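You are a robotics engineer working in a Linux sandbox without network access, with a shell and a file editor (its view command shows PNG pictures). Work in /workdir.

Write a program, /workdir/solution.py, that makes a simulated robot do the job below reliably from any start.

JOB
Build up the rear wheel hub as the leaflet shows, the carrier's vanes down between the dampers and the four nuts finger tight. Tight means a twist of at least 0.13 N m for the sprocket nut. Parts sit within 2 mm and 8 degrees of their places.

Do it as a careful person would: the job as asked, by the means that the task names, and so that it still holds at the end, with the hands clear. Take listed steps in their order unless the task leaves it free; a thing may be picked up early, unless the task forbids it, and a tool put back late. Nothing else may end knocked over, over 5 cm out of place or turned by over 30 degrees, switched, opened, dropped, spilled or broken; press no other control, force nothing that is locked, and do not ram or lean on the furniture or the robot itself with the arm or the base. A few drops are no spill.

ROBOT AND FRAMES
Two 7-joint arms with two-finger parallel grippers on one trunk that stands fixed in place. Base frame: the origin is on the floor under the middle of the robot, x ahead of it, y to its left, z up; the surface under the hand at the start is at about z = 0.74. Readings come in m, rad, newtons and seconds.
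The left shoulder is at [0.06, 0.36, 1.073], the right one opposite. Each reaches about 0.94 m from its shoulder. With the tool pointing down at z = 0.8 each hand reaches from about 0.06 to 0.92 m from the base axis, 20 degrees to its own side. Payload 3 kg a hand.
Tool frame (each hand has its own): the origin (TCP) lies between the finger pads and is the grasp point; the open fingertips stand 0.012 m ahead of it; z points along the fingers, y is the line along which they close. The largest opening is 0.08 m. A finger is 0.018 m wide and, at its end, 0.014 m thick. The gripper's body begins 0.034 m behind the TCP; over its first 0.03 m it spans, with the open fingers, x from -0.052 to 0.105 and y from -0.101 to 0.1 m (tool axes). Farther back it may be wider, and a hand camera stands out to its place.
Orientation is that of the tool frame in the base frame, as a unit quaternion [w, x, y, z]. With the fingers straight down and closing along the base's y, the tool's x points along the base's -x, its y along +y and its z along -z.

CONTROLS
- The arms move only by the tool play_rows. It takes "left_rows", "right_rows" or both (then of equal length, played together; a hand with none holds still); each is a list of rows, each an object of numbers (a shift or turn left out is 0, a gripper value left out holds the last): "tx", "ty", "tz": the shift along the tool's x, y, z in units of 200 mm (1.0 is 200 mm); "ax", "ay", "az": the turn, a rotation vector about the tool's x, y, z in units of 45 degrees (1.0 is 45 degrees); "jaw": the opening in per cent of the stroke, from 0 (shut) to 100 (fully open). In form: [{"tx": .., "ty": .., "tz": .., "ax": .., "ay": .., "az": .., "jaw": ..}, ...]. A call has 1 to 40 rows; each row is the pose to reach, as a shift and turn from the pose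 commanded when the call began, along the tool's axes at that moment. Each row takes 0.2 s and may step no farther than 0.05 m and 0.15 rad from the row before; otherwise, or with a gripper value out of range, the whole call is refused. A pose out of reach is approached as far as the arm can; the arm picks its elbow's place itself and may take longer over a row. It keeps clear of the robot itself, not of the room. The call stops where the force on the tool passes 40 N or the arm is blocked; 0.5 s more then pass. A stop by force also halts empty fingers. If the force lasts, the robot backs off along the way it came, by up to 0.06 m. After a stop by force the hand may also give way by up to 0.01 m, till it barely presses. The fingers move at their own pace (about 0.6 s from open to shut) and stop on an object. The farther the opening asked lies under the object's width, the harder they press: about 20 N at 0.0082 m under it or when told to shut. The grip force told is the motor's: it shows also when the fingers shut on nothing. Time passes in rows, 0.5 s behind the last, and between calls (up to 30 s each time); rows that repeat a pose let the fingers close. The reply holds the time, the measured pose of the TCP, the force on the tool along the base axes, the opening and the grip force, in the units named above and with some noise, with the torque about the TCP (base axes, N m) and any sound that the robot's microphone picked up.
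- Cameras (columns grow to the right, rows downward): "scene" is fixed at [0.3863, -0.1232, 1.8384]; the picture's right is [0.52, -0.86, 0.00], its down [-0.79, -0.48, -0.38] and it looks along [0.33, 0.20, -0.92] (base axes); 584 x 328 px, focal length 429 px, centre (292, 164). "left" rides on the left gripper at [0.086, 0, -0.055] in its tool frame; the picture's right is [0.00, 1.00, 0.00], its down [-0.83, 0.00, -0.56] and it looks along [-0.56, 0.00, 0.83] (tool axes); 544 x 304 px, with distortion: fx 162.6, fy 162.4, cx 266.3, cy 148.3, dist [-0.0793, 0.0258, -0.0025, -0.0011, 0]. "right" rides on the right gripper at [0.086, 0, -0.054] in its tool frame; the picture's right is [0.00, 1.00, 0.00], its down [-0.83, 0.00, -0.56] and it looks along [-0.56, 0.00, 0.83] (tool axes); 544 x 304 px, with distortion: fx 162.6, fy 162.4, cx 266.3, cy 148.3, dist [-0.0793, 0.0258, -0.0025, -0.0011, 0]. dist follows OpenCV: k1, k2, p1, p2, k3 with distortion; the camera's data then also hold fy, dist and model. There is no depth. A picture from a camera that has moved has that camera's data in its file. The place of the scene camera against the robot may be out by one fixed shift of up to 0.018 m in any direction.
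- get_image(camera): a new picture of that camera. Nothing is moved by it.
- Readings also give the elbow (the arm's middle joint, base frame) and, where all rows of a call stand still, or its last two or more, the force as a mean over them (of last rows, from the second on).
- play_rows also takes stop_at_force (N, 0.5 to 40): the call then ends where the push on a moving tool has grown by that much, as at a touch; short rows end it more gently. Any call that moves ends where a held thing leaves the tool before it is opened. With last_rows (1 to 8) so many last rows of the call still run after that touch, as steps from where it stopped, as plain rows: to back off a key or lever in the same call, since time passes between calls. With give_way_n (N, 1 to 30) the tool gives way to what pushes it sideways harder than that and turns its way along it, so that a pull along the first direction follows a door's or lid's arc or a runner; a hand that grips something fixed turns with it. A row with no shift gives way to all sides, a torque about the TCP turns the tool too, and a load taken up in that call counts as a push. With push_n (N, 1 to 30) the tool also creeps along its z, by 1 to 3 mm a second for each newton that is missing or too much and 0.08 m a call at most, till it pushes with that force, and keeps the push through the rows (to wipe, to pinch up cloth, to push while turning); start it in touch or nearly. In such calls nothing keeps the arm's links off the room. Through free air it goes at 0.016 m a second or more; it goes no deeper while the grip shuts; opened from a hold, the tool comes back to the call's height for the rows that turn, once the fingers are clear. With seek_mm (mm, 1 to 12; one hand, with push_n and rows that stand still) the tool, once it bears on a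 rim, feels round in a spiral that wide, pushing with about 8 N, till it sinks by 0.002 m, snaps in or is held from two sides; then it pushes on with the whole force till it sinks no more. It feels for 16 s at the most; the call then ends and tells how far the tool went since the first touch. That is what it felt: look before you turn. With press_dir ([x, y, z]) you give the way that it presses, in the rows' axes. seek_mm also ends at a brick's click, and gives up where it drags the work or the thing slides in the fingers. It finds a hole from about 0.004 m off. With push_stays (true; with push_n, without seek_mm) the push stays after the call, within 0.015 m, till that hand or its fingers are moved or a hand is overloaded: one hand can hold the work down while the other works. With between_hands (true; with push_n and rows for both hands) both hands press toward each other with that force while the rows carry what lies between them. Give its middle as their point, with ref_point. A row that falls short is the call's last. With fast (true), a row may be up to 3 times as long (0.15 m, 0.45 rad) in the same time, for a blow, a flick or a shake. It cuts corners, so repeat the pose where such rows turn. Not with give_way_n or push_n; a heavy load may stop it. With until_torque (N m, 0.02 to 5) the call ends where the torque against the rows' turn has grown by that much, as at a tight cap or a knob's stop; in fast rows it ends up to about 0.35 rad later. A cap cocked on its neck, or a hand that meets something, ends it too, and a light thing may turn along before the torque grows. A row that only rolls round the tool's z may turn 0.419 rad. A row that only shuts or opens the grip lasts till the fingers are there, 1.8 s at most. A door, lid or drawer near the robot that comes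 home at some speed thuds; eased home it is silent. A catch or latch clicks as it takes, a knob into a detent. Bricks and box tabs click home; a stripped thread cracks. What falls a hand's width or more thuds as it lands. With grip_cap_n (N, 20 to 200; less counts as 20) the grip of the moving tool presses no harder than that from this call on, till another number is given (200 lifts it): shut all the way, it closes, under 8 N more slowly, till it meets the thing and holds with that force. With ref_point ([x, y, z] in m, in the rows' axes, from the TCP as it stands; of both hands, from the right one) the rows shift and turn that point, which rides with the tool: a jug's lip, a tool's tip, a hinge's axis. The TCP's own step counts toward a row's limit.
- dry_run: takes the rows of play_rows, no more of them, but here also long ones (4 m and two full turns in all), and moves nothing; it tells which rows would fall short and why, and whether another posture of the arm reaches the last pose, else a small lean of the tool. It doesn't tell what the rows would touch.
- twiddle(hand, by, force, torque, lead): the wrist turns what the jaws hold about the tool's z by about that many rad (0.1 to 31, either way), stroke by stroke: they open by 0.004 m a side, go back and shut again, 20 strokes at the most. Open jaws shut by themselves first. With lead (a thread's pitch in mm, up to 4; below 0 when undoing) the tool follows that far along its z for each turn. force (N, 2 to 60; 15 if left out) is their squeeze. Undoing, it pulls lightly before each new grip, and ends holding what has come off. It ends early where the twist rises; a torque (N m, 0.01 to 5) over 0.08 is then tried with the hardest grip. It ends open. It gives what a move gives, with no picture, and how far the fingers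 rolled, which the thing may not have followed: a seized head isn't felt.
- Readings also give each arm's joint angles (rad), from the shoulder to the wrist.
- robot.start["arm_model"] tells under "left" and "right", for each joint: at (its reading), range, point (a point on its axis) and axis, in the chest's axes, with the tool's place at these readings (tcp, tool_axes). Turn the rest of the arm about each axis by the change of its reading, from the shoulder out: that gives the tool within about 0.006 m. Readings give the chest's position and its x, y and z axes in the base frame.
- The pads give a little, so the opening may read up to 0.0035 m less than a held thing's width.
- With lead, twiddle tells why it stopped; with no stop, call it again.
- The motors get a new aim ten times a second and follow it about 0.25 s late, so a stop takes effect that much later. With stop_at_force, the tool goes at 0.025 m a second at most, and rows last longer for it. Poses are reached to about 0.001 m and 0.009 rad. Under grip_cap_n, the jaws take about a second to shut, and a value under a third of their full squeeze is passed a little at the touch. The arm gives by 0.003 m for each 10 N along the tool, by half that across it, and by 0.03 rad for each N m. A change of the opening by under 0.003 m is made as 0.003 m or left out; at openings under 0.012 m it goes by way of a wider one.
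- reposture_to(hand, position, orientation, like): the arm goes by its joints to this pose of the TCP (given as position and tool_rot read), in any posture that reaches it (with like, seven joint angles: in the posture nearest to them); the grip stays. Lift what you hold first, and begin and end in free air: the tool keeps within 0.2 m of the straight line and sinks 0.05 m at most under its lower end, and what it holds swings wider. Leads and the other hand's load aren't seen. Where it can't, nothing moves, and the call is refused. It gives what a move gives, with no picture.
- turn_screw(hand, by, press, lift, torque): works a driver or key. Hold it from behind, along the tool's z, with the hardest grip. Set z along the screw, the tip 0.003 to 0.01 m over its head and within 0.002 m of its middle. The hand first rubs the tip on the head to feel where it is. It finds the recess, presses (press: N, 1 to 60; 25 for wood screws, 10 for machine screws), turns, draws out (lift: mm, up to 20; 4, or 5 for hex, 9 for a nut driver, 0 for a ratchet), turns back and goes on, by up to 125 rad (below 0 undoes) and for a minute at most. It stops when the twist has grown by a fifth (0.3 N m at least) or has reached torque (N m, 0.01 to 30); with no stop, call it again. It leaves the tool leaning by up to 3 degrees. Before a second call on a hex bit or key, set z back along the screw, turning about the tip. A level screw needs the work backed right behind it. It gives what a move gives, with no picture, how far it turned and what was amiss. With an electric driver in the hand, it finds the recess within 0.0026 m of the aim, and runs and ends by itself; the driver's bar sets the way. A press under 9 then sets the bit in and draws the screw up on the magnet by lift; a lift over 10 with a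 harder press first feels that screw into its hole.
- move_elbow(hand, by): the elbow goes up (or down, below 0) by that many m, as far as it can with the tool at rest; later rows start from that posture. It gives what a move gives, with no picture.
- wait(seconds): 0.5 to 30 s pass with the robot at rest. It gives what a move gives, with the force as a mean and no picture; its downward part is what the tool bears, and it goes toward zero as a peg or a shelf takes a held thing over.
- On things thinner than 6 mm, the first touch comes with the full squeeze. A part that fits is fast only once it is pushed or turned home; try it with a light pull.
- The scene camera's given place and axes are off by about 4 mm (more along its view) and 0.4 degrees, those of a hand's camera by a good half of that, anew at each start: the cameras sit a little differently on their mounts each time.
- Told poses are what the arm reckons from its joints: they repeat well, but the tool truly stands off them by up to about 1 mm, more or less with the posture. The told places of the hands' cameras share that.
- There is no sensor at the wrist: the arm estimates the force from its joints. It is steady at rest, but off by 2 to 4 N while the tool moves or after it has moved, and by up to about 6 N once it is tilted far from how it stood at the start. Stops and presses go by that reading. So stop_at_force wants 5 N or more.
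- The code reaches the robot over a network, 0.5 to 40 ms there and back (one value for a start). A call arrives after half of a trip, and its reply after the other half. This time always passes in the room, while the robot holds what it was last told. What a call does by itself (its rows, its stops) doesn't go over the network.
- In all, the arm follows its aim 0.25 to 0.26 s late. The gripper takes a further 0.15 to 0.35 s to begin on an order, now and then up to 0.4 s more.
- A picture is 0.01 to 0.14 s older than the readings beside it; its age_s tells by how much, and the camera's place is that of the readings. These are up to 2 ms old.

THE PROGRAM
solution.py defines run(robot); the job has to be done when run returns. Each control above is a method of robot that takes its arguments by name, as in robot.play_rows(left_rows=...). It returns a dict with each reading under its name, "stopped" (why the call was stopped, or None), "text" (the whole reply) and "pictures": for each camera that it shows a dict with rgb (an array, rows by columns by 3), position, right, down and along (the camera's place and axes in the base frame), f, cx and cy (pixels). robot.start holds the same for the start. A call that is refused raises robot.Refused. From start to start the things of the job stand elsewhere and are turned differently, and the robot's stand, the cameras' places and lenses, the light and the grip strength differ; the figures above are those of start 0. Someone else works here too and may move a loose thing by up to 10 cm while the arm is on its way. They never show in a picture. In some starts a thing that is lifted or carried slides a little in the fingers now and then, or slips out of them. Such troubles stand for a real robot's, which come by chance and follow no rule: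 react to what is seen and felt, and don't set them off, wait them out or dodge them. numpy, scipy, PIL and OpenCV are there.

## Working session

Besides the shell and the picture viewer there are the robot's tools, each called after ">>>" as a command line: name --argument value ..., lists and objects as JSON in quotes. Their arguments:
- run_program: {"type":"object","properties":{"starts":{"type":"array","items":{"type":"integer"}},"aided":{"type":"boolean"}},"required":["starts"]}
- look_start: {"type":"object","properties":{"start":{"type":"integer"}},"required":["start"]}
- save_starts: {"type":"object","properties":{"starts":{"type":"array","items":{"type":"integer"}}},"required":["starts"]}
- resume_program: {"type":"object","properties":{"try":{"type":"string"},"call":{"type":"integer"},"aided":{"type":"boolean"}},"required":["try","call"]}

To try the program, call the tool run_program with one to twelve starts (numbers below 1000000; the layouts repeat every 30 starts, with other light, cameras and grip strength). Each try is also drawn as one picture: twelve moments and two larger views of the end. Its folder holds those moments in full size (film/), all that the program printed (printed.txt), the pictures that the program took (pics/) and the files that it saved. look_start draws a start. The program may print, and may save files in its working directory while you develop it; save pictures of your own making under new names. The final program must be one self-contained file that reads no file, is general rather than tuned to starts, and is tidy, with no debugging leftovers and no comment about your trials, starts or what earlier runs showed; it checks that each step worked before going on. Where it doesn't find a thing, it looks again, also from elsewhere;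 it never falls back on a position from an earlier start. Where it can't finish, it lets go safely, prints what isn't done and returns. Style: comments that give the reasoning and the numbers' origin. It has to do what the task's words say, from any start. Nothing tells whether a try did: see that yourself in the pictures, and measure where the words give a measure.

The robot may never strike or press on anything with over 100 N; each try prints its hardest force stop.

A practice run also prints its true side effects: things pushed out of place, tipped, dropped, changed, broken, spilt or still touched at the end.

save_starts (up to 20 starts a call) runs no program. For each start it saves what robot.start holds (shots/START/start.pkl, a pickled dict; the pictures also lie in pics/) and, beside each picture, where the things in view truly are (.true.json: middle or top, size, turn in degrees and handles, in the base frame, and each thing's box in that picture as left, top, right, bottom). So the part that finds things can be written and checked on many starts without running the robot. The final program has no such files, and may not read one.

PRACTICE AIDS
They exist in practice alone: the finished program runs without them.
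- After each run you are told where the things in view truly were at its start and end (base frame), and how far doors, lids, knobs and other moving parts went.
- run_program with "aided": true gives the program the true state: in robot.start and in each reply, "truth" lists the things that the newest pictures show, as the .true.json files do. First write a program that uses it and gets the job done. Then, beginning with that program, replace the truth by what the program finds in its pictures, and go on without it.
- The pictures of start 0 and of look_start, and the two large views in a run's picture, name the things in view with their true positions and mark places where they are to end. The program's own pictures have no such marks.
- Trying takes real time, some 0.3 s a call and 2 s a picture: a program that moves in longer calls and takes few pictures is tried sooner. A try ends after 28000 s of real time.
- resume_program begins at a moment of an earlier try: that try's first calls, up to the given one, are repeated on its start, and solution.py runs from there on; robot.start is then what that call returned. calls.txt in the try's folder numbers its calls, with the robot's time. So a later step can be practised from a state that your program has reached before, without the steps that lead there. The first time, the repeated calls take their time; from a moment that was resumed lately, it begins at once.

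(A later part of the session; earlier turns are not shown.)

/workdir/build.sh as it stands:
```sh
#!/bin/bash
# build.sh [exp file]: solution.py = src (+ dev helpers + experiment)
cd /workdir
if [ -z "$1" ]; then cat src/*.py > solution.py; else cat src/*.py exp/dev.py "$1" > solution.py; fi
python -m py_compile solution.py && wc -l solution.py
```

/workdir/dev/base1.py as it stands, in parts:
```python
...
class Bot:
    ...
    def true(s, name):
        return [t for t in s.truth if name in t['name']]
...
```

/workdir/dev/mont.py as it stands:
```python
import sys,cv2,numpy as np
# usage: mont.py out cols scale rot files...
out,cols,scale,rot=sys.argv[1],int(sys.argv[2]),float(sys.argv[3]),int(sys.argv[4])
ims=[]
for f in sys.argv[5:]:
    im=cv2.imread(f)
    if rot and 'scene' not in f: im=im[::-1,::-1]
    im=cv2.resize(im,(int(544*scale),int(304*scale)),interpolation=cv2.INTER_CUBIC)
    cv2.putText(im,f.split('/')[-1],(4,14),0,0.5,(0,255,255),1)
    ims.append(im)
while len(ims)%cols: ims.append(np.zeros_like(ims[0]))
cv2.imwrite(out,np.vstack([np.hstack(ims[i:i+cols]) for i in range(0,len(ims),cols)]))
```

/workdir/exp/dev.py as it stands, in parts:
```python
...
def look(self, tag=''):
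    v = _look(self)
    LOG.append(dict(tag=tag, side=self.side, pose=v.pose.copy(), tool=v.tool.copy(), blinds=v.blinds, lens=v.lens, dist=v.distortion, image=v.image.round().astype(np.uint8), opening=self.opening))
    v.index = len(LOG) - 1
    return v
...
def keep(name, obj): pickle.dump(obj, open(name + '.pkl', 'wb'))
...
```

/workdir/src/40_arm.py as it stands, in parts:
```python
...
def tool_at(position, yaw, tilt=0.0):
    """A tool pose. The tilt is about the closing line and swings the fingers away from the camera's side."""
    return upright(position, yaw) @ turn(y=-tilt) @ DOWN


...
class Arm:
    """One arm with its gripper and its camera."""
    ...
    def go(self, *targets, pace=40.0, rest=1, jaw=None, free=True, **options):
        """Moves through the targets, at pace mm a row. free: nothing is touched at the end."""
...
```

View /workdir/tmp/a.png

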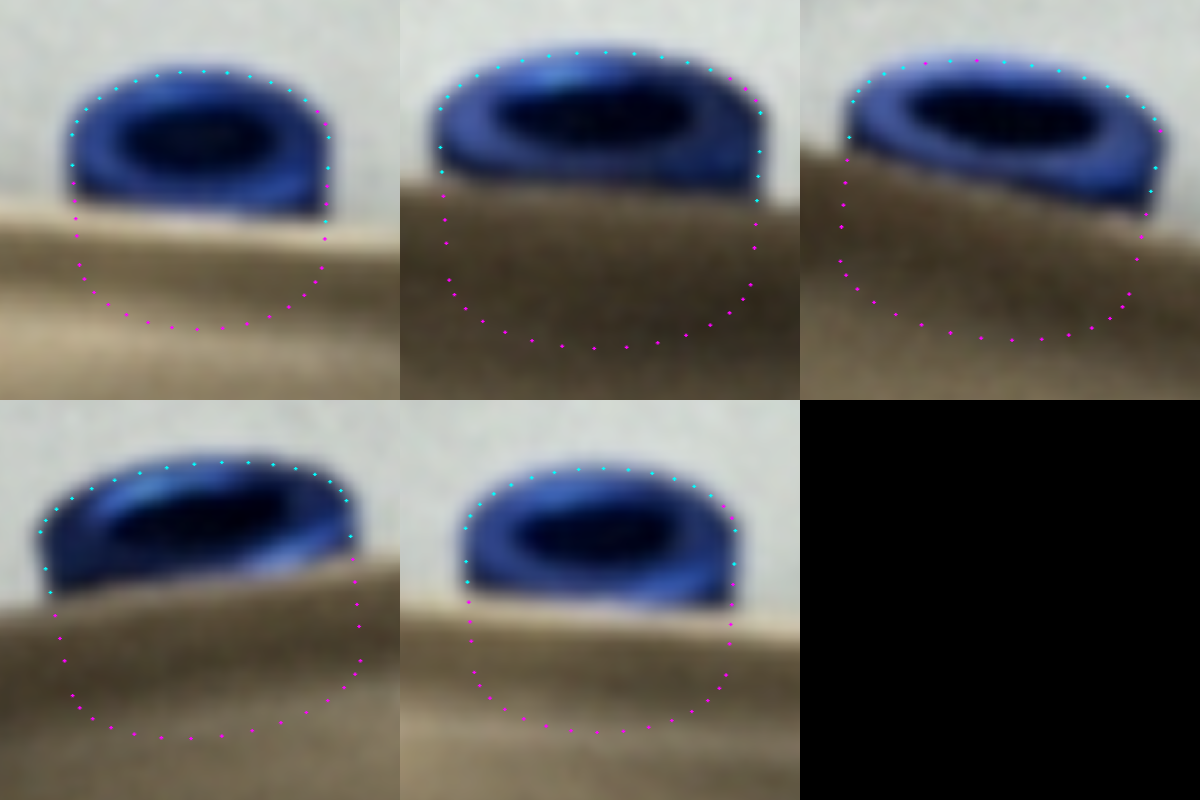

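View /workdir/runs/021_start0/film.png

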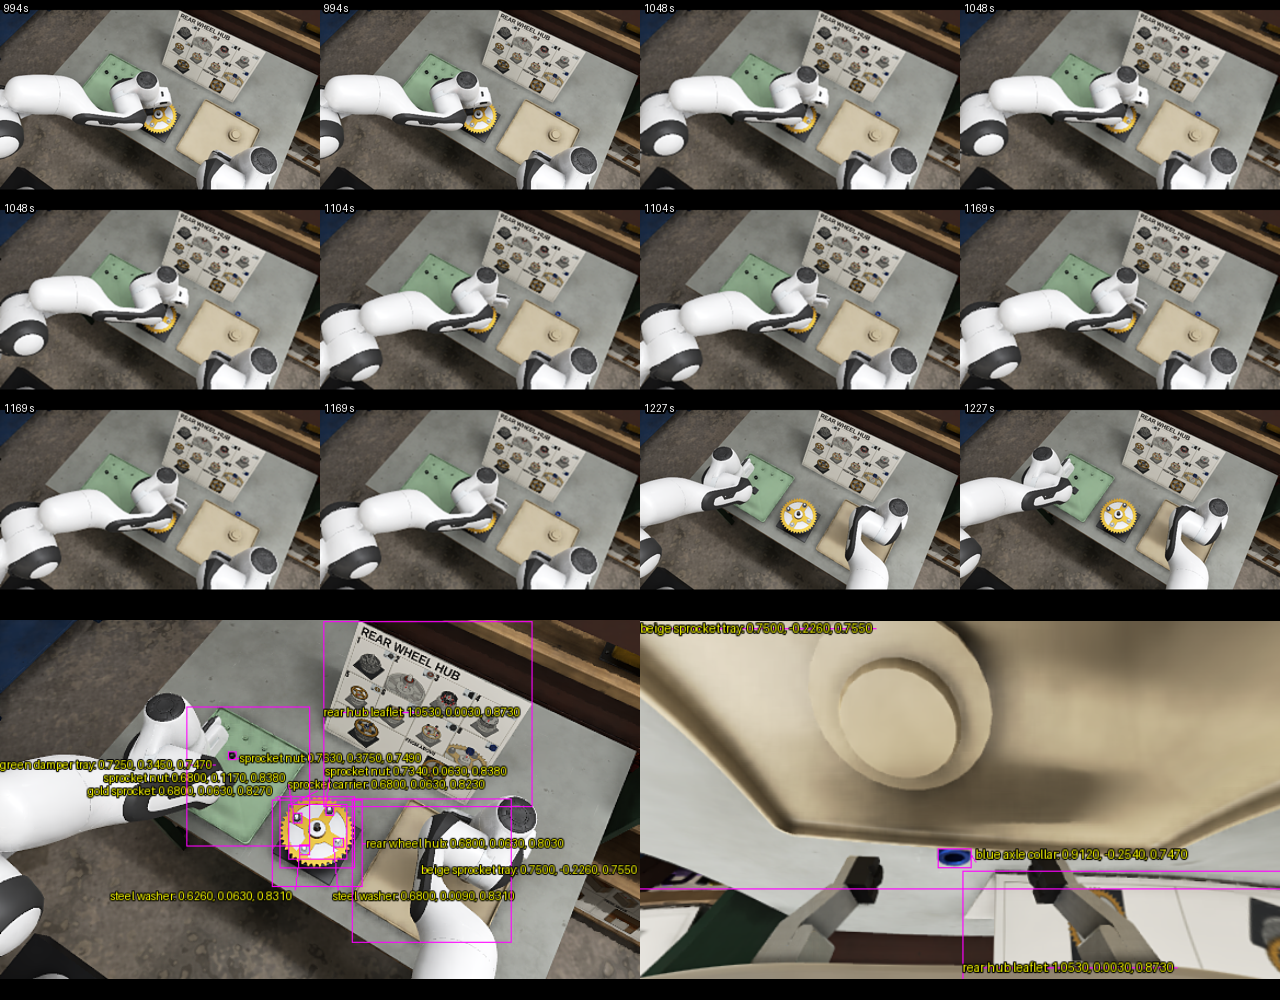

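```bash
cd /workdir; ls shots/3 shots/3/pics; python - <<'EOF'
import json,glob,pickle,numpy as np
for n in range(30):
    T={}
    for f in glob.glob(f'shots/{n}/pics/*.true.json'):
        for t in json.load(open(f))['things']: T[(t['name'],tuple(t['centre']))]=t
    s=pickle.load(open(f'shots/{n}/start.pkl','rb'))
    g=lambda k:[(round(t['centre'][0]*1000),round(t['centre'][1]*1000),int(t['yaw'])) for (nm,_),t in T.items() if k in nm]
    print(n,'hub',g('wheel hub'),'car',g('carrier'),'spr',g('gold'),'bear',g('bearing'),'col',g('collar'),'tray',g('tray'), np.round(np.array(s['left_position'])*1000), np.round(np.array(s['right_position'])*1000), s['chest position'])
EOF
python dev/mont.py tmp/a.png 4 0.9 0 $(for n in 1 2 4 5 7 8 10 11 13 14 16 17 19 20 22 23 25 26 28 29; do ls shots/$n/pics/*scene.png; done)
```

```text
shots/3:
pics
start.pkl

shots/3/pics:
000_left.json
000_left.png
000_left.true.json
000_right.json
000_right.png
000_right.true.json
000_scene.json
000_scene.png
000_scene.true.json
0 hub [(833, 59, -89)] car [(676, -152, -90)] spr [(805, -284, -90)] bear [(635, -308, -4)] col [] tray [] [ 455.  392. 1100.] [ 608.  -93. 1145.] [0.0001, 0.0002, 1.0729]
1 hub [(839, 10, -88)] car [(656, -186, -90)] spr [(786, -317, -90)] bear [(632, -295, 71)] col [] tray [] [ 525.  282. 1134.] [ 406.  -64. 1090.] [-0.0, 0.0001, 1.0731]
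2 hub [(829, 24, -86)] car [(656, -186, -90)] spr [(786, -317, -90)] bear [(672, -346, 165)] col [] tray [] [ 413.  309. 1112.] [ 642. -196. 1085.] [0.0001, 0.0001, 1.0731]
3 hub [(831, -113, -97)] car [(656, -336, -90)] spr [(786, -467, -90)] bear [(651, -456, 75)] col [] tray [] [ 500.  240. 1152.] [ 516. -214. 1086.] [-0.0, -0.0, 1.073]
4 hub [(829, -30, -104)] car [(656, -236, -90)] spr [(786, -367, -90)] bear [(631, -340, 70)] col [] tray [] [ 602.  320. 1129.] [ 570. -185. 1057.] [-0.0, 0.0001, 1.0732]
5 hub [(836, -136, -87)] car [(656, -336, -90)] spr [(786, -467, -90)] bear [(640, -490, -90)] col [(820, -310, -90)] tray [] [ 598.  271. 1069.] [ 618. -283. 1079.] [-0.0001, 0.0002, 1.073]
6 hub [(832, -36, -84)] car [(672, -249, -94)] spr [(792, -390, -94)] bear [(625, -368, -172)] col [] tray [] [ 596.  280. 1052.] [ 604. -198. 1122.] [-0.0, 0.0, 1.073]
7 hub [(842, -56, -85)] car [(656, -236, -90)] spr [(786, -367, -90)] bear [(657, -385, 124)] col [] tray [] [ 542.  255. 1148.] [ 673. -150. 1103.] [0.0001, -0.0001, 1.0732]
8 hub [(826, -128, -85)] car [(656, -336, -90)] spr [(786, -467, -90)] bear [(625, -503, 178)] col [] tray [] [ 590.  179. 1135.] [ 619. -247. 1108.] [0.0002, 0.0001, 1.0731]
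9 hub [(829, -113, -90)] car [(656, -336, -90)] spr [(786, -467, -90)] bear [(640, -490, -90)] col [] tray [] [ 540.  255. 1049.] [ 590. -278. 1075.] [0.0001, -0.0001, 1.0731]
10 hub [(830, -30, -84)] car [(656, -236, -90)] spr [(786, -367, -90)] bear [(672, -369, -138)] col [] tray [] [ 500.  314. 1099.] [ 625. -172. 1062.] [-0.0001, -0.0001, 1.073]
11 hub [(830, -48, -88)] car [(656, -236, -90)] spr [(786, -367, -90)] bear [(650, -360, 57)] col [] tray [] [ 626.  292. 1126.] [ 490. -182. 1105.] [-0.0, 0.0001, 1.0731]
12 hub [(829, -54, -85)] car [(656, -236, -90)] spr [(786, -367, -90)] bear [(649, -418, -132)] col [] tray [] [ 502.  264. 1084.] [ 543. -186. 1067.] [0.0, -0.0002, 1.0731]
13 hub [(829, -93, -92)] car [(656, -286, -90)] spr [(786, -417, -90)] bear [(655, -400, 97)] col [] tray [] [ 554.  287. 1102.] [ 624. -287. 1103.] [-0.0002, 0.0, 1.073]
14 hub [(829, -40, -91)] car [(656, -236, -90)] spr [(786, -367, -90)] bear [(673, -390, -140)] col [] tray [] [ 587.  325. 1143.] [ 512. -162. 1065.] [0.0001, -0.0, 1.073]
15 hub [(837, -84, -90)] car [(656, -286, -90)] spr [(786, -417, -90)] bear [(614, -447, 88)] col [] tray [] [ 497.  195. 1087.] [ 608. -168. 1144.] [-0.0001, -0.0, 1.0731]
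16 hub [(832, -77, -97)] car [(656, -286, -90)] spr [(786, -417, -90)] bear [(640, -440, -90)] col [] tray [] [ 509.  233. 1141.] [ 537. -226. 1155.] [-0.0001, -0.0002, 1.073]
17 hub [(830, -20, -94)] car [(656, -236, -90)] spr [(786, -367, -90)] bear [(669, -395, 14)] col [] tray [] [ 555.  312. 1148.] [ 596. -158. 1101.] [0.0002, -0.0001, 1.0732]
18 hub [(841, -33, -90)] car [(656, -236, -90)] spr [(786, -367, -90)] bear [(641, -347, 57)] col [] tray [] [ 489.  325. 1114.] [ 511. -195. 1064.] [0.0001, -0.0, 1.073]
19 hub [(830, 20, -90)] car [(656, -186, -90)] spr [(786, -317, -90)] bear [(675, -346, 49)] col [] tray [] [ 489.  302. 1129.] [ 663. -181. 1115.] [-0.0001, 0.0001, 1.073]
20 hub [(839, -103, -94)] car [(656, -336, -90)] spr [(786, -467, -90)] bear [(632, -533, -93)] col [] tray [] [ 608.  278. 1124.] [ 551. -257. 1063.] [-0.0001, 0.0, 1.0731]
21 hub [(838, -5, -85)] car [(656, -236, -90)] spr [(786, -367, -90)] bear [(644, -343, -116)] col [] tray [] [ 624.  307. 1154.] [ 569. -106. 1069.] [-0.0001, -0.0001, 1.0731]
22 hub [(827, -126, -86)] car [(656, -336, -90)] spr [(786, -467, -90)] bear [(616, -465, 43)] col [] tray [] [ 569.  229. 1124.] [ 564. -297. 1156.] [0.0001, 0.0001, 1.0732]
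23 hub [(830, -99, -92)] car [(656, -286, -90)] spr [(786, -417, -90)] bear [(657, -421, 144)] col [] tray [] [ 613.  323. 1129.] [ 525. -216. 1085.] [0.0001, -0.0002, 1.073]
24 hub [(829, -131, -97)] car [(656, -336, -90)] spr [(786, -467, -90)] bear [(640, -439, 66)] col [] tray [] [ 567.  171. 1155.] [ 475. -221. 1082.] [0.0, -0.0001, 1.0728]
25 hub [(832, -41, -95)] car [(656, -236, -90)] spr [(786, -367, -90)] bear [(624, -414, 134)] col [] tray [] [ 570.  387. 1075.] [ 521. -143. 1088.] [-0.0001, -0.0001, 1.073]
26 hub [(836, -103, -98)] car [(656, -286, -90)] spr [(786, -417, -90)] bear [(638, -391, 140)] col [] tray [] [ 592.  284. 1131.] [ 559. -272. 1078.] [-0.0, 0.0001, 1.0731]
27 hub [(840, 48, -84)] car [(656, -136, -90)] spr [(786, -267, -90)] bear [(675, -249, -29)] col [] tray [] [ 439.  377. 1116.] [ 646. -161. 1134.] [-0.0, 0.0001, 1.0729]
28 hub [(836, -111, -96)] car [(656, -336, -90)] spr [(786, -467, -90)] bear [(644, -537, 106)] col [] tray [] [ 597.  253. 1085.] [ 512. -237. 1077.] [-0.0, 0.0001, 1.0731]
29 hub [(836, 55, -86)] car [(656, -136, -90)] spr [(786, -267, -90)] bear [(622, -268, 10)] col [] tray [] [ 548.  414. 1064.] [ 557.  -60. 1143.] [0.0001, -0.0, 1.073]
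```

View /workdir/tmp/a.png

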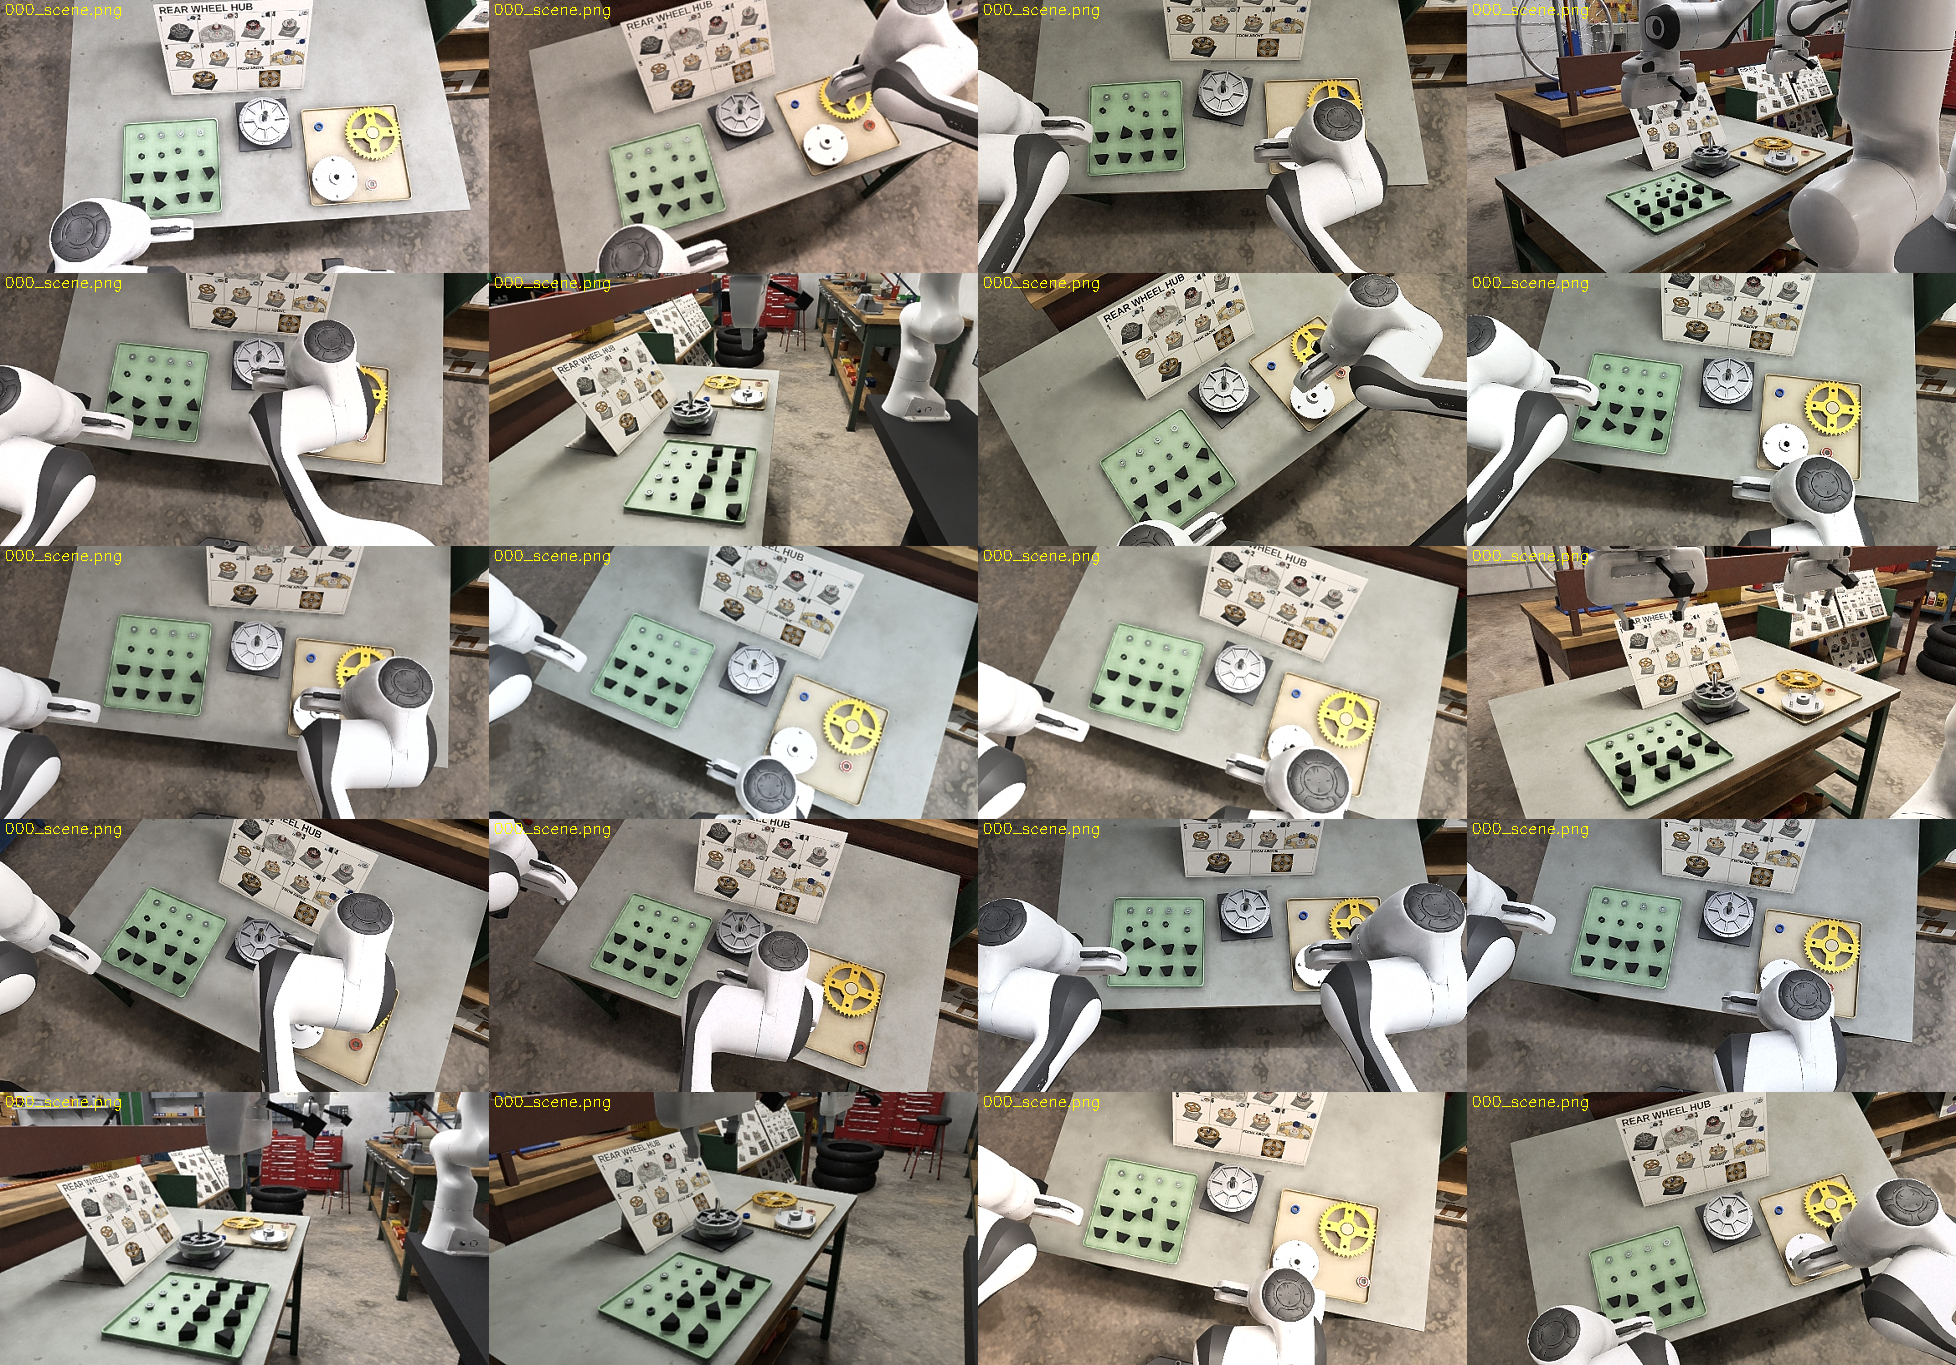

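```bash
cd /workdir; cat > exp/e11.py <<'EOF'
def body_(robot):
    L, R = Arm(robot, 'left'), Arm(robot, 'right')
    T = []
    def shot(a, p, yaw=0):
        a.go(tool_at(p, yaw), rest=2)
        orig = robot.get_image
        def g(**k):
            r = orig(**k); T.append(r.get('truth')); return r
        robot.get_image = g
        try: a.look('survey')
        finally: robot.get_image = orig
    hub = [t for t in robot.start['truth'] if 'wheel hub' in t['name']][0]; y = hub['centre'][1] * 1000
    R.go(tool_at((600, -480, 950), 0))
    for p in ((690, y + 280, 900), (780, y + 230, 900), (790, y + 370, 900), (740, y + 60, 900)): shot(L, p)
    L.go(tool_at((600, 480, 950), 0))
    for p in ((740, y - 60, 900), (690, y - 280, 900), (790, y - 280, 900)): shot(R, p)
    keep('truth', T)
EOF
./build.sh exp/e11.py
```

```text
656 solution.py
```

>>> run_program --starts '[0,2,3,5,6,8,11,13,20,22,25,27]' --aided true

```text
start 0: the program ran to its end; ended at 22 s after 16 calls; force stops 0; side effects: none; picture: runs/022_start0/film.png
truly, at the start (base frame, m): rear wheel hub middle [0.833, 0.059, 0.803], turned -89.0 degrees; wheel bearing middle [0.635, -0.308, 0.751], turned -4.0 degrees; rubber damper middle [0.627, 0.447, 0.756], turned 0.0 degrees; rubber damper middle [0.627, 0.379, 0.756], turned -6.0 degrees; rubber damper middle [0.627, 0.311, 0.756], turned 7.0 degrees; rubber damper middle [0.627, 0.243, 0.756], turned -2.0 degrees; rubber damper middle [0.695, 0.447, 0.756], turned 0.0 degrees; rubber damper middle [0.695, 0.379, 0.756], turned -6.0 degrees; rubber damper middle [0.695, 0.311, 0.756], turned 7.0 degrees; rubber damper middle [0.695, 0.243, 0.756], turned -2.0 degrees; sprocket carrier middle [0.676, -0.152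, 0.767], turned -90.0 degrees; gold sprocket middle [0.805, -0.284, 0.767], turned -90.0 degrees; steel washer middle [0.825, 0.435, 0.753], turned -90.0 degrees; steel washer middle [0.825, 0.375, 0.753], turned -90.0 degrees; steel washer middle [0.825, 0.315, 0.753], turned -90.0 degrees; steel washer middle [0.825, 0.255, 0.753], turned -90.0 degrees
truly, at the end (base frame, m): rear wheel hub middle [0.833, 0.059, 0.803], turned -89.0 degrees; wheel bearing middle [0.635, -0.308, 0.751], turned -4.0 degrees; rubber damper middle [0.627, 0.447, 0.756], turned 0.0 degrees; rubber damper middle [0.627, 0.379, 0.756], turned -6.0 degrees; rubber damper middle [0.627, 0.311, 0.756], turned 7.0 degrees; rubber damper middle [0.627, 0.243, 0.756], turned -2.0 degrees; rubber damper middle [0.695, 0.447, 0.756], turned 0.0 degrees; rubber damper middle [0.695, 0.379, 0.756], turned -6.0 degrees; rubber damper middle [0.695, 0.311, 0.756], turned 7.0 degrees; rubber damper middle [0.695, 0.243, 0.756], turned -2.0 degrees; sprocket carrier middle [0.676, -0.152, 0.767], turned -90.0 degrees; gold sprocket middle [0.805, -0.284, 0.767], turned -90.0 degrees; steel washer middle [0.825, 0.435, 0.753], turned -90.0 degrees; steel washer middle [0.825, 0.375, 0.753], turned -90.0 degrees; steel washer middle [0.825, 0.315, 0.753], turned -90.0 degrees; steel washer middle [0.825, 0.255, 0.753], turned -90.0 degrees
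  r t3.1 n12 [ 599.4 -480.3  949.9] y-0.1 err [-0.6 -0.3 -0.1] [ 0.   0.  -0.1] F [ 0.4 -2.6  1. ] T [0.37, -0.12, -0.1] op 79.9/0   
  l t5.6 n10 [690.4 339.7 900. ] y-0.0 err [0.4 0.7 0. ] [-0.   0.1 -0. ] F [-0.8 -0.4 -0.7] T [0.17, -0.12, -0.17] op 79.9/0   
  l t7.2 n5 [779.6 288.8 900.5] y-0.0 err [-0.4 -0.2  0.5] [-0.   0.1 -0. ] F [-0.5 -0.8  1.3] T [0.17, -0.03, -0.29] op 79.9/0   
  l t9.0 n6 [790.3 429.2 899.6] y0.0 err [ 0.3  0.2 -0.4] [-0.1  0.1 -0. ] F [-0.7 -0.5  0. ] T [0.06, -0.11, -0.15] op 79.9/0   
  l t11.6 n10 [740.2 118.8 899.9] y0.1 err [ 0.2 -0.2 -0.1] [0.  0.  0.1] F [ 0.2 -1.1  0.6] T [0.19, 0.25, 0.0] op 79.9/0   
  l t14.5 n11 [599.8 480.3 949.9] y-0.0 err [-0.2  0.3 -0.1] [-0.1 -0.3  0. ] F [-0.3 -0.6  0.1] T [0.0, 0.11, -0.15] op 79.9/0   
  r t18.0 n15 [ 7.390e+02 -5.000e-01  9.003e+02] y-0.0 err [-1.   0.5  0.3] [ 0.  0. -0.] F [-0.2 -1.2 -0.4] T [0.27, -0.15, -0.11] op 79.9/0   
  r t20.2 n8 [ 690.8 -220.9  900.2] y-0.0 err [0.8 0.1 0.2] [ 0.  0. -0.] F [-2.3 -0.8  0.1] T [0.21, -0.51, -0.03] op 79.9/0   
  r t21.8 n5 [ 789.8 -221.3  899.6] y-0.0 err [-0.2 -0.3 -0.4] [ 0.  0. -0.] F [-2.7 -2.6 -0.6] T [0.32, -0.4, -0.14] op 79.9/0

start 2: the program ran to its end; ended at 21 s after 16 calls; force stops 0; side effects: none; picture: runs/022_start2/film.png
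truly, at the start (base frame, m): rear wheel hub middle [0.829, 0.024, 0.803], turned -86.0 degrees; wheel bearing middle [0.672, -0.346, 0.751], turned 165.0 degrees; rubber damper middle [0.63, 0.402, 0.756], turned -3.0 degrees; rubber damper middle [0.635, 0.327, 0.756], turned -141.0 degrees; rubber damper middle [0.624, 0.266, 0.756], turned 4.0 degrees; rubber damper middle [0.621, 0.198, 0.756], turned -5.0 degrees; rubber damper middle [0.698, 0.399, 0.756], turned -3.0 degrees; rubber damper middle [0.695, 0.331, 0.756], turned -9.0 degrees; rubber damper middle [0.692, 0.263, 0.756], turned 4.0 degrees; rubber damper middle [0.689, 0.195, 0.756], turned -5.0 degrees; sprocket carrier middle [0.656, -0.186, 0.767], turned -90.0 degrees; gold sprocket middle [0.786, -0.317, 0.767], turned -90.0 degrees; steel washer middle [0.828, 0.381, 0.753], turned -93.0 degrees; steel washer middle [0.825, 0.321, 0.753], turned -93.0 degrees; steel washer middle [0.822, 0.261, 0.753], turned -93.0 degrees; steel washer middle [0.819, 0.201, 0.753], turned -93.0 degrees
truly, at the end (base frame, m): rear wheel hub middle [0.829, 0.024, 0.803], turned -86.0 degrees; wheel bearing middle [0.672, -0.346, 0.751], turned 165.0 degrees; rubber damper middle [0.63, 0.402, 0.756], turned -3.0 degrees; rubber damper middle [0.635, 0.327, 0.756], turned -141.0 degrees; rubber damper middle [0.624, 0.266, 0.756], turned 4.0 degrees; rubber damper middle [0.621, 0.198, 0.756], turned -5.0 degrees; rubber damper middle [0.698, 0.399, 0.756], turned -3.0 degrees; rubber damper middle [0.695, 0.331, 0.756], turned -9.0 degrees; rubber damper middle [0.692, 0.263, 0.756], turned 4.0 degrees; rubber damper middle [0.689, 0.195, 0.756], turned -5.0 degrees; sprocket carrier middle [0.656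, -0.186, 0.767], turned -90.0 degrees; gold sprocket middle [0.786, -0.317, 0.767], turned -90.0 degrees; steel washer middle [0.828, 0.381, 0.753], turned -93.0 degrees; steel washer middle [0.825, 0.321, 0.753], turned -93.0 degrees; steel washer middle [0.822, 0.261, 0.753], turned -93.0 degrees; steel washer middle [0.819, 0.201, 0.753], turned -93.0 degrees
  r t2.4 n9 [ 600.  -480.6  949.6] y-0.1 err [ 0.  -0.6 -0.4] [ 0.  -0.1 -0.1] F [-0.2 -1.8 -0.7] T [0.45, -0.15, -0.16] op 79.9/0   
  l t5.1 n11 [690.1 304.1 900. ] y-0.0 err [0.1 0.1 0. ] [0. 0. 0.] F [ 0.1 -0.1 -0.6] T [0.1, 0.31, -0.17] op 79.9/0   
  l t6.7 n5 [779.2 253.9 900.1] y-0.0 err [-0.8 -0.1  0.1] [0. 0. 0.] F [-0.9  0.6 -1.4] T [0.09, 0.24, 0.15] op 79.9/0   
  l t8.4 n6 [790.5 394.1 899.8] y-0.0 err [ 0.5  0.1 -0.2] [0. 0. 0.] F [ 0.1 -0.5 -0.5] T [0.18, 0.16, -0.09] op 79.9/0   
  l t10.9 n10 [739.9  83.8 900.1] y-0.0 err [-0.1 -0.2  0.1] [0. 0. 0.] F [-0.8 -1.  -0.7] T [0.08, -0.04, -0.29] op 79.9/0   
  l t13.9 n12 [600.2 481.2 950.1] y-0.0 err [0.2 1.2 0.1] [0. 0. 0.] F [-0.2  0.  -1.5] T [0.15, 0.06, -0.09] op 79.9/0   
  r t17.2 n14 [738.8 -34.8 899.8] y-0.0 err [-1.2  1.2 -0.2] [-0.  -0.1  0. ] F [-1.1 -0.5 -1. ] T [0.26, -0.33, -0.24] op 79.9/0   
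  r t19.4 n8 [ 690.9 -255.9  900.7] y0.1 err [0.9 0.1 0.7] [-0.1  0.3  0.1] F [ 0.3 -0.5 -0.8] T [0.25, -0.04, -0.34] op 79.9/0   
  r t20.9 n5 [ 789.9 -256.4  900.1] y0.1 err [-0.1 -0.4  0.1] [ 0.1 -0.1  0.1] F [-1.4 -0.3 -1.6] T [0.23, -0.15, -0.24] op 79.9/0

start 3: the program ran to its end; ended at 21 s after 16 calls; force stops 0; side effects: none; picture: runs/022_start3/film.png
truly, at the start (base frame, m): rear wheel hub middle [0.831, -0.113, 0.803], turned -97.0 degrees; wheel bearing middle [0.651, -0.456, 0.751], turned 75.0 degrees; rubber damper middle [0.627, 0.247, 0.756], turned 0.0 degrees; rubber damper middle [0.625, 0.161, 0.756], turned -89.0 degrees; rubber damper middle [0.627, 0.111, 0.756], turned 7.0 degrees; rubber damper middle [0.627, 0.043, 0.756], turned -2.0 degrees; rubber damper middle [0.695, 0.247, 0.756], turned 0.0 degrees; rubber damper middle [0.695, 0.179, 0.756], turned -6.0 degrees; rubber damper middle [0.695, 0.111, 0.756], turned 7.0 degrees; rubber damper middle [0.695, 0.043, 0.756], turned -2.0 degrees; sprocket carrier middle [0.656, -0.336, 0.767], turned -90.0 degrees; gold sprocket middle [0.786, -0.467, 0.767], turned -90.0 degrees; steel washer middle [0.825, 0.235, 0.753], turned -90.0 degrees; steel washer middle [0.825, 0.175, 0.753], turned -90.0 degrees; steel washer middle [0.825, 0.115, 0.753], turned -90.0 degrees; steel washer middle [0.825, 0.055, 0.753], turned -90.0 degrees
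truly, at the end (base frame, m): rear wheel hub middle [0.831, -0.113, 0.803], turned -97.0 degrees; wheel bearing middle [0.651, -0.456, 0.751], turned 75.0 degrees; rubber damper middle [0.627, 0.247, 0.756], turned 0.0 degrees; rubber damper middle [0.625, 0.161, 0.756], turned -89.0 degrees; rubber damper middle [0.627, 0.111, 0.756], turned 7.0 degrees; rubber damper middle [0.627, 0.043, 0.756], turned -2.0 degrees; rubber damper middle [0.695, 0.247, 0.756], turned 0.0 degrees; rubber damper middle [0.695, 0.179, 0.756], turned -6.0 degrees; rubber damper middle [0.695, 0.111, 0.756], turned 7.0 degrees; rubber damper middle [0.695, 0.043, 0.756], turned -2.0 degrees; sprocket carrier middle [0.656, -0.336, 0.767], turned -90.0 degrees; gold sprocket middle [0.786, -0.467, 0.767], turned -90.0 degrees; steel washer middle [0.825, 0.235, 0.753], turned -90.0 degrees; steel washer middle [0.825, 0.175, 0.753], turned -90.0 degrees; steel washer middle [0.825, 0.115, 0.753], turned -90.0 degrees; steel washer middle [0.825, 0.055, 0.753], turned -90.0 degrees
  r t2.5 n9 [ 600.3 -480.   950.3] y-0.0 err [0.3 0.  0.3] [0. 0. 0.] F [ 0.4 -0.1  0.1] T [-0.03, 0.16, 0.05] op 80.0/0   
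  l t5.2 n11 [689.4 167.  899.7] y-0.1 err [-0.6  0.  -0.3] [ 0.1  0.1 -0.1] F [-0.1 -0.1 -0.3] T [-0.16, -0.02, -0.12] op 80.0/0   
  l t6.8 n5 [780.8 117.4 900.5] y0.0 err [0.8 0.4 0.5] [-0.2  0.1 -0. ] F [-0.8 -1.3 -1.3] T [0.05, -0.02, -0.14] op 80.0/0   
  l t8.5 n6 [789.7 257.5 900.3] y-0.0 err [-0.3  0.5  0.3] [-0.2 -0.  -0. ] F [-0.5 -0.7 -1.3] T [0.01, -0.12, -0.18] op 80.0/0   
  l t11.1 n10 [740.  -53.9 899.2] y0.1 err [ 0.  -0.9 -0.8] [ 0.1 -0.2  0.1] F [-0.1 -0.7 -1.4] T [-0.05, -0.02, -0.09] op 80.0/0   
  l t14.8 n15 [600.6 480.3 950.4] y-0.0 err [0.6 0.3 0.4] [-0.   0.1 -0. ] F [ 1.6 -2.  -1.3] T [0.12, 0.19, -0.07] op 80.0/0   
  r t17.5 n11 [ 739.9 -172.9  899.8] y-0.0 err [-0.1  0.1 -0.2] [0. 0. 0.] F [-1.4  0.9  2.3] T [-0.14, -0.12, 0.04] op 80.0/0   
  r t19.6 n8 [ 689.9 -393.   899.8] y-0.0 err [-0.1  0.  -0.2] [0. 0. 0.] F [-1.4  1.9  0.5] T [-0.25, -0.05, 0.0] op 80.0/0   
  r t21.2 n5 [ 789.6 -393.2  900.1] y-0.0 err [-0.4 -0.2  0.1] [0. 0. 0.] F [0.1 1.4 0.6] T [-0.14, 0.07, 0.15] op 80.0/0

start 5: the program ran to its end; ended at 22 s after 16 calls; force stops 0; side effects: none; picture: runs/022_start5/film.png
truly, at the start (base frame, m): rear wheel hub middle [0.836, -0.136, 0.803], turned -87.0 degrees; wheel bearing middle [0.64, -0.49, 0.751], turned -90.0 degrees; rubber damper middle [0.655, 0.257, 0.756], turned -4.0 degrees; rubber damper middle [0.649, 0.189, 0.756], turned -10.0 degrees; rubber damper middle [0.644, 0.122, 0.756], turned 3.0 degrees; rubber damper middle [0.644, 0.037, 0.756], turned 160.0 degrees; rubber damper middle [0.722, 0.252, 0.756], turned -4.0 degrees; rubber damper middle [0.717, 0.184, 0.756], turned -10.0 degrees; rubber damper middle [0.712, 0.116, 0.756], turned 3.0 degrees; rubber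 damper middle [0.707, 0.049, 0.756], turned -6.0 degrees; sprocket carrier middle [0.656, -0.336, 0.767], turned -90.0 degrees; gold sprocket middle [0.786, -0.467, 0.767], turned -90.0 degrees; blue axle collar middle [0.82, -0.31, 0.751], turned -90.0 degrees; sprocket nut middle [0.789, 0.235, 0.749], turned -94.0 degrees; sprocket nut middle [0.788, 0.157, 0.749], turned -130.0 degrees; sprocket nut middle [0.78, 0.115, 0.749], turned -94.0 degrees
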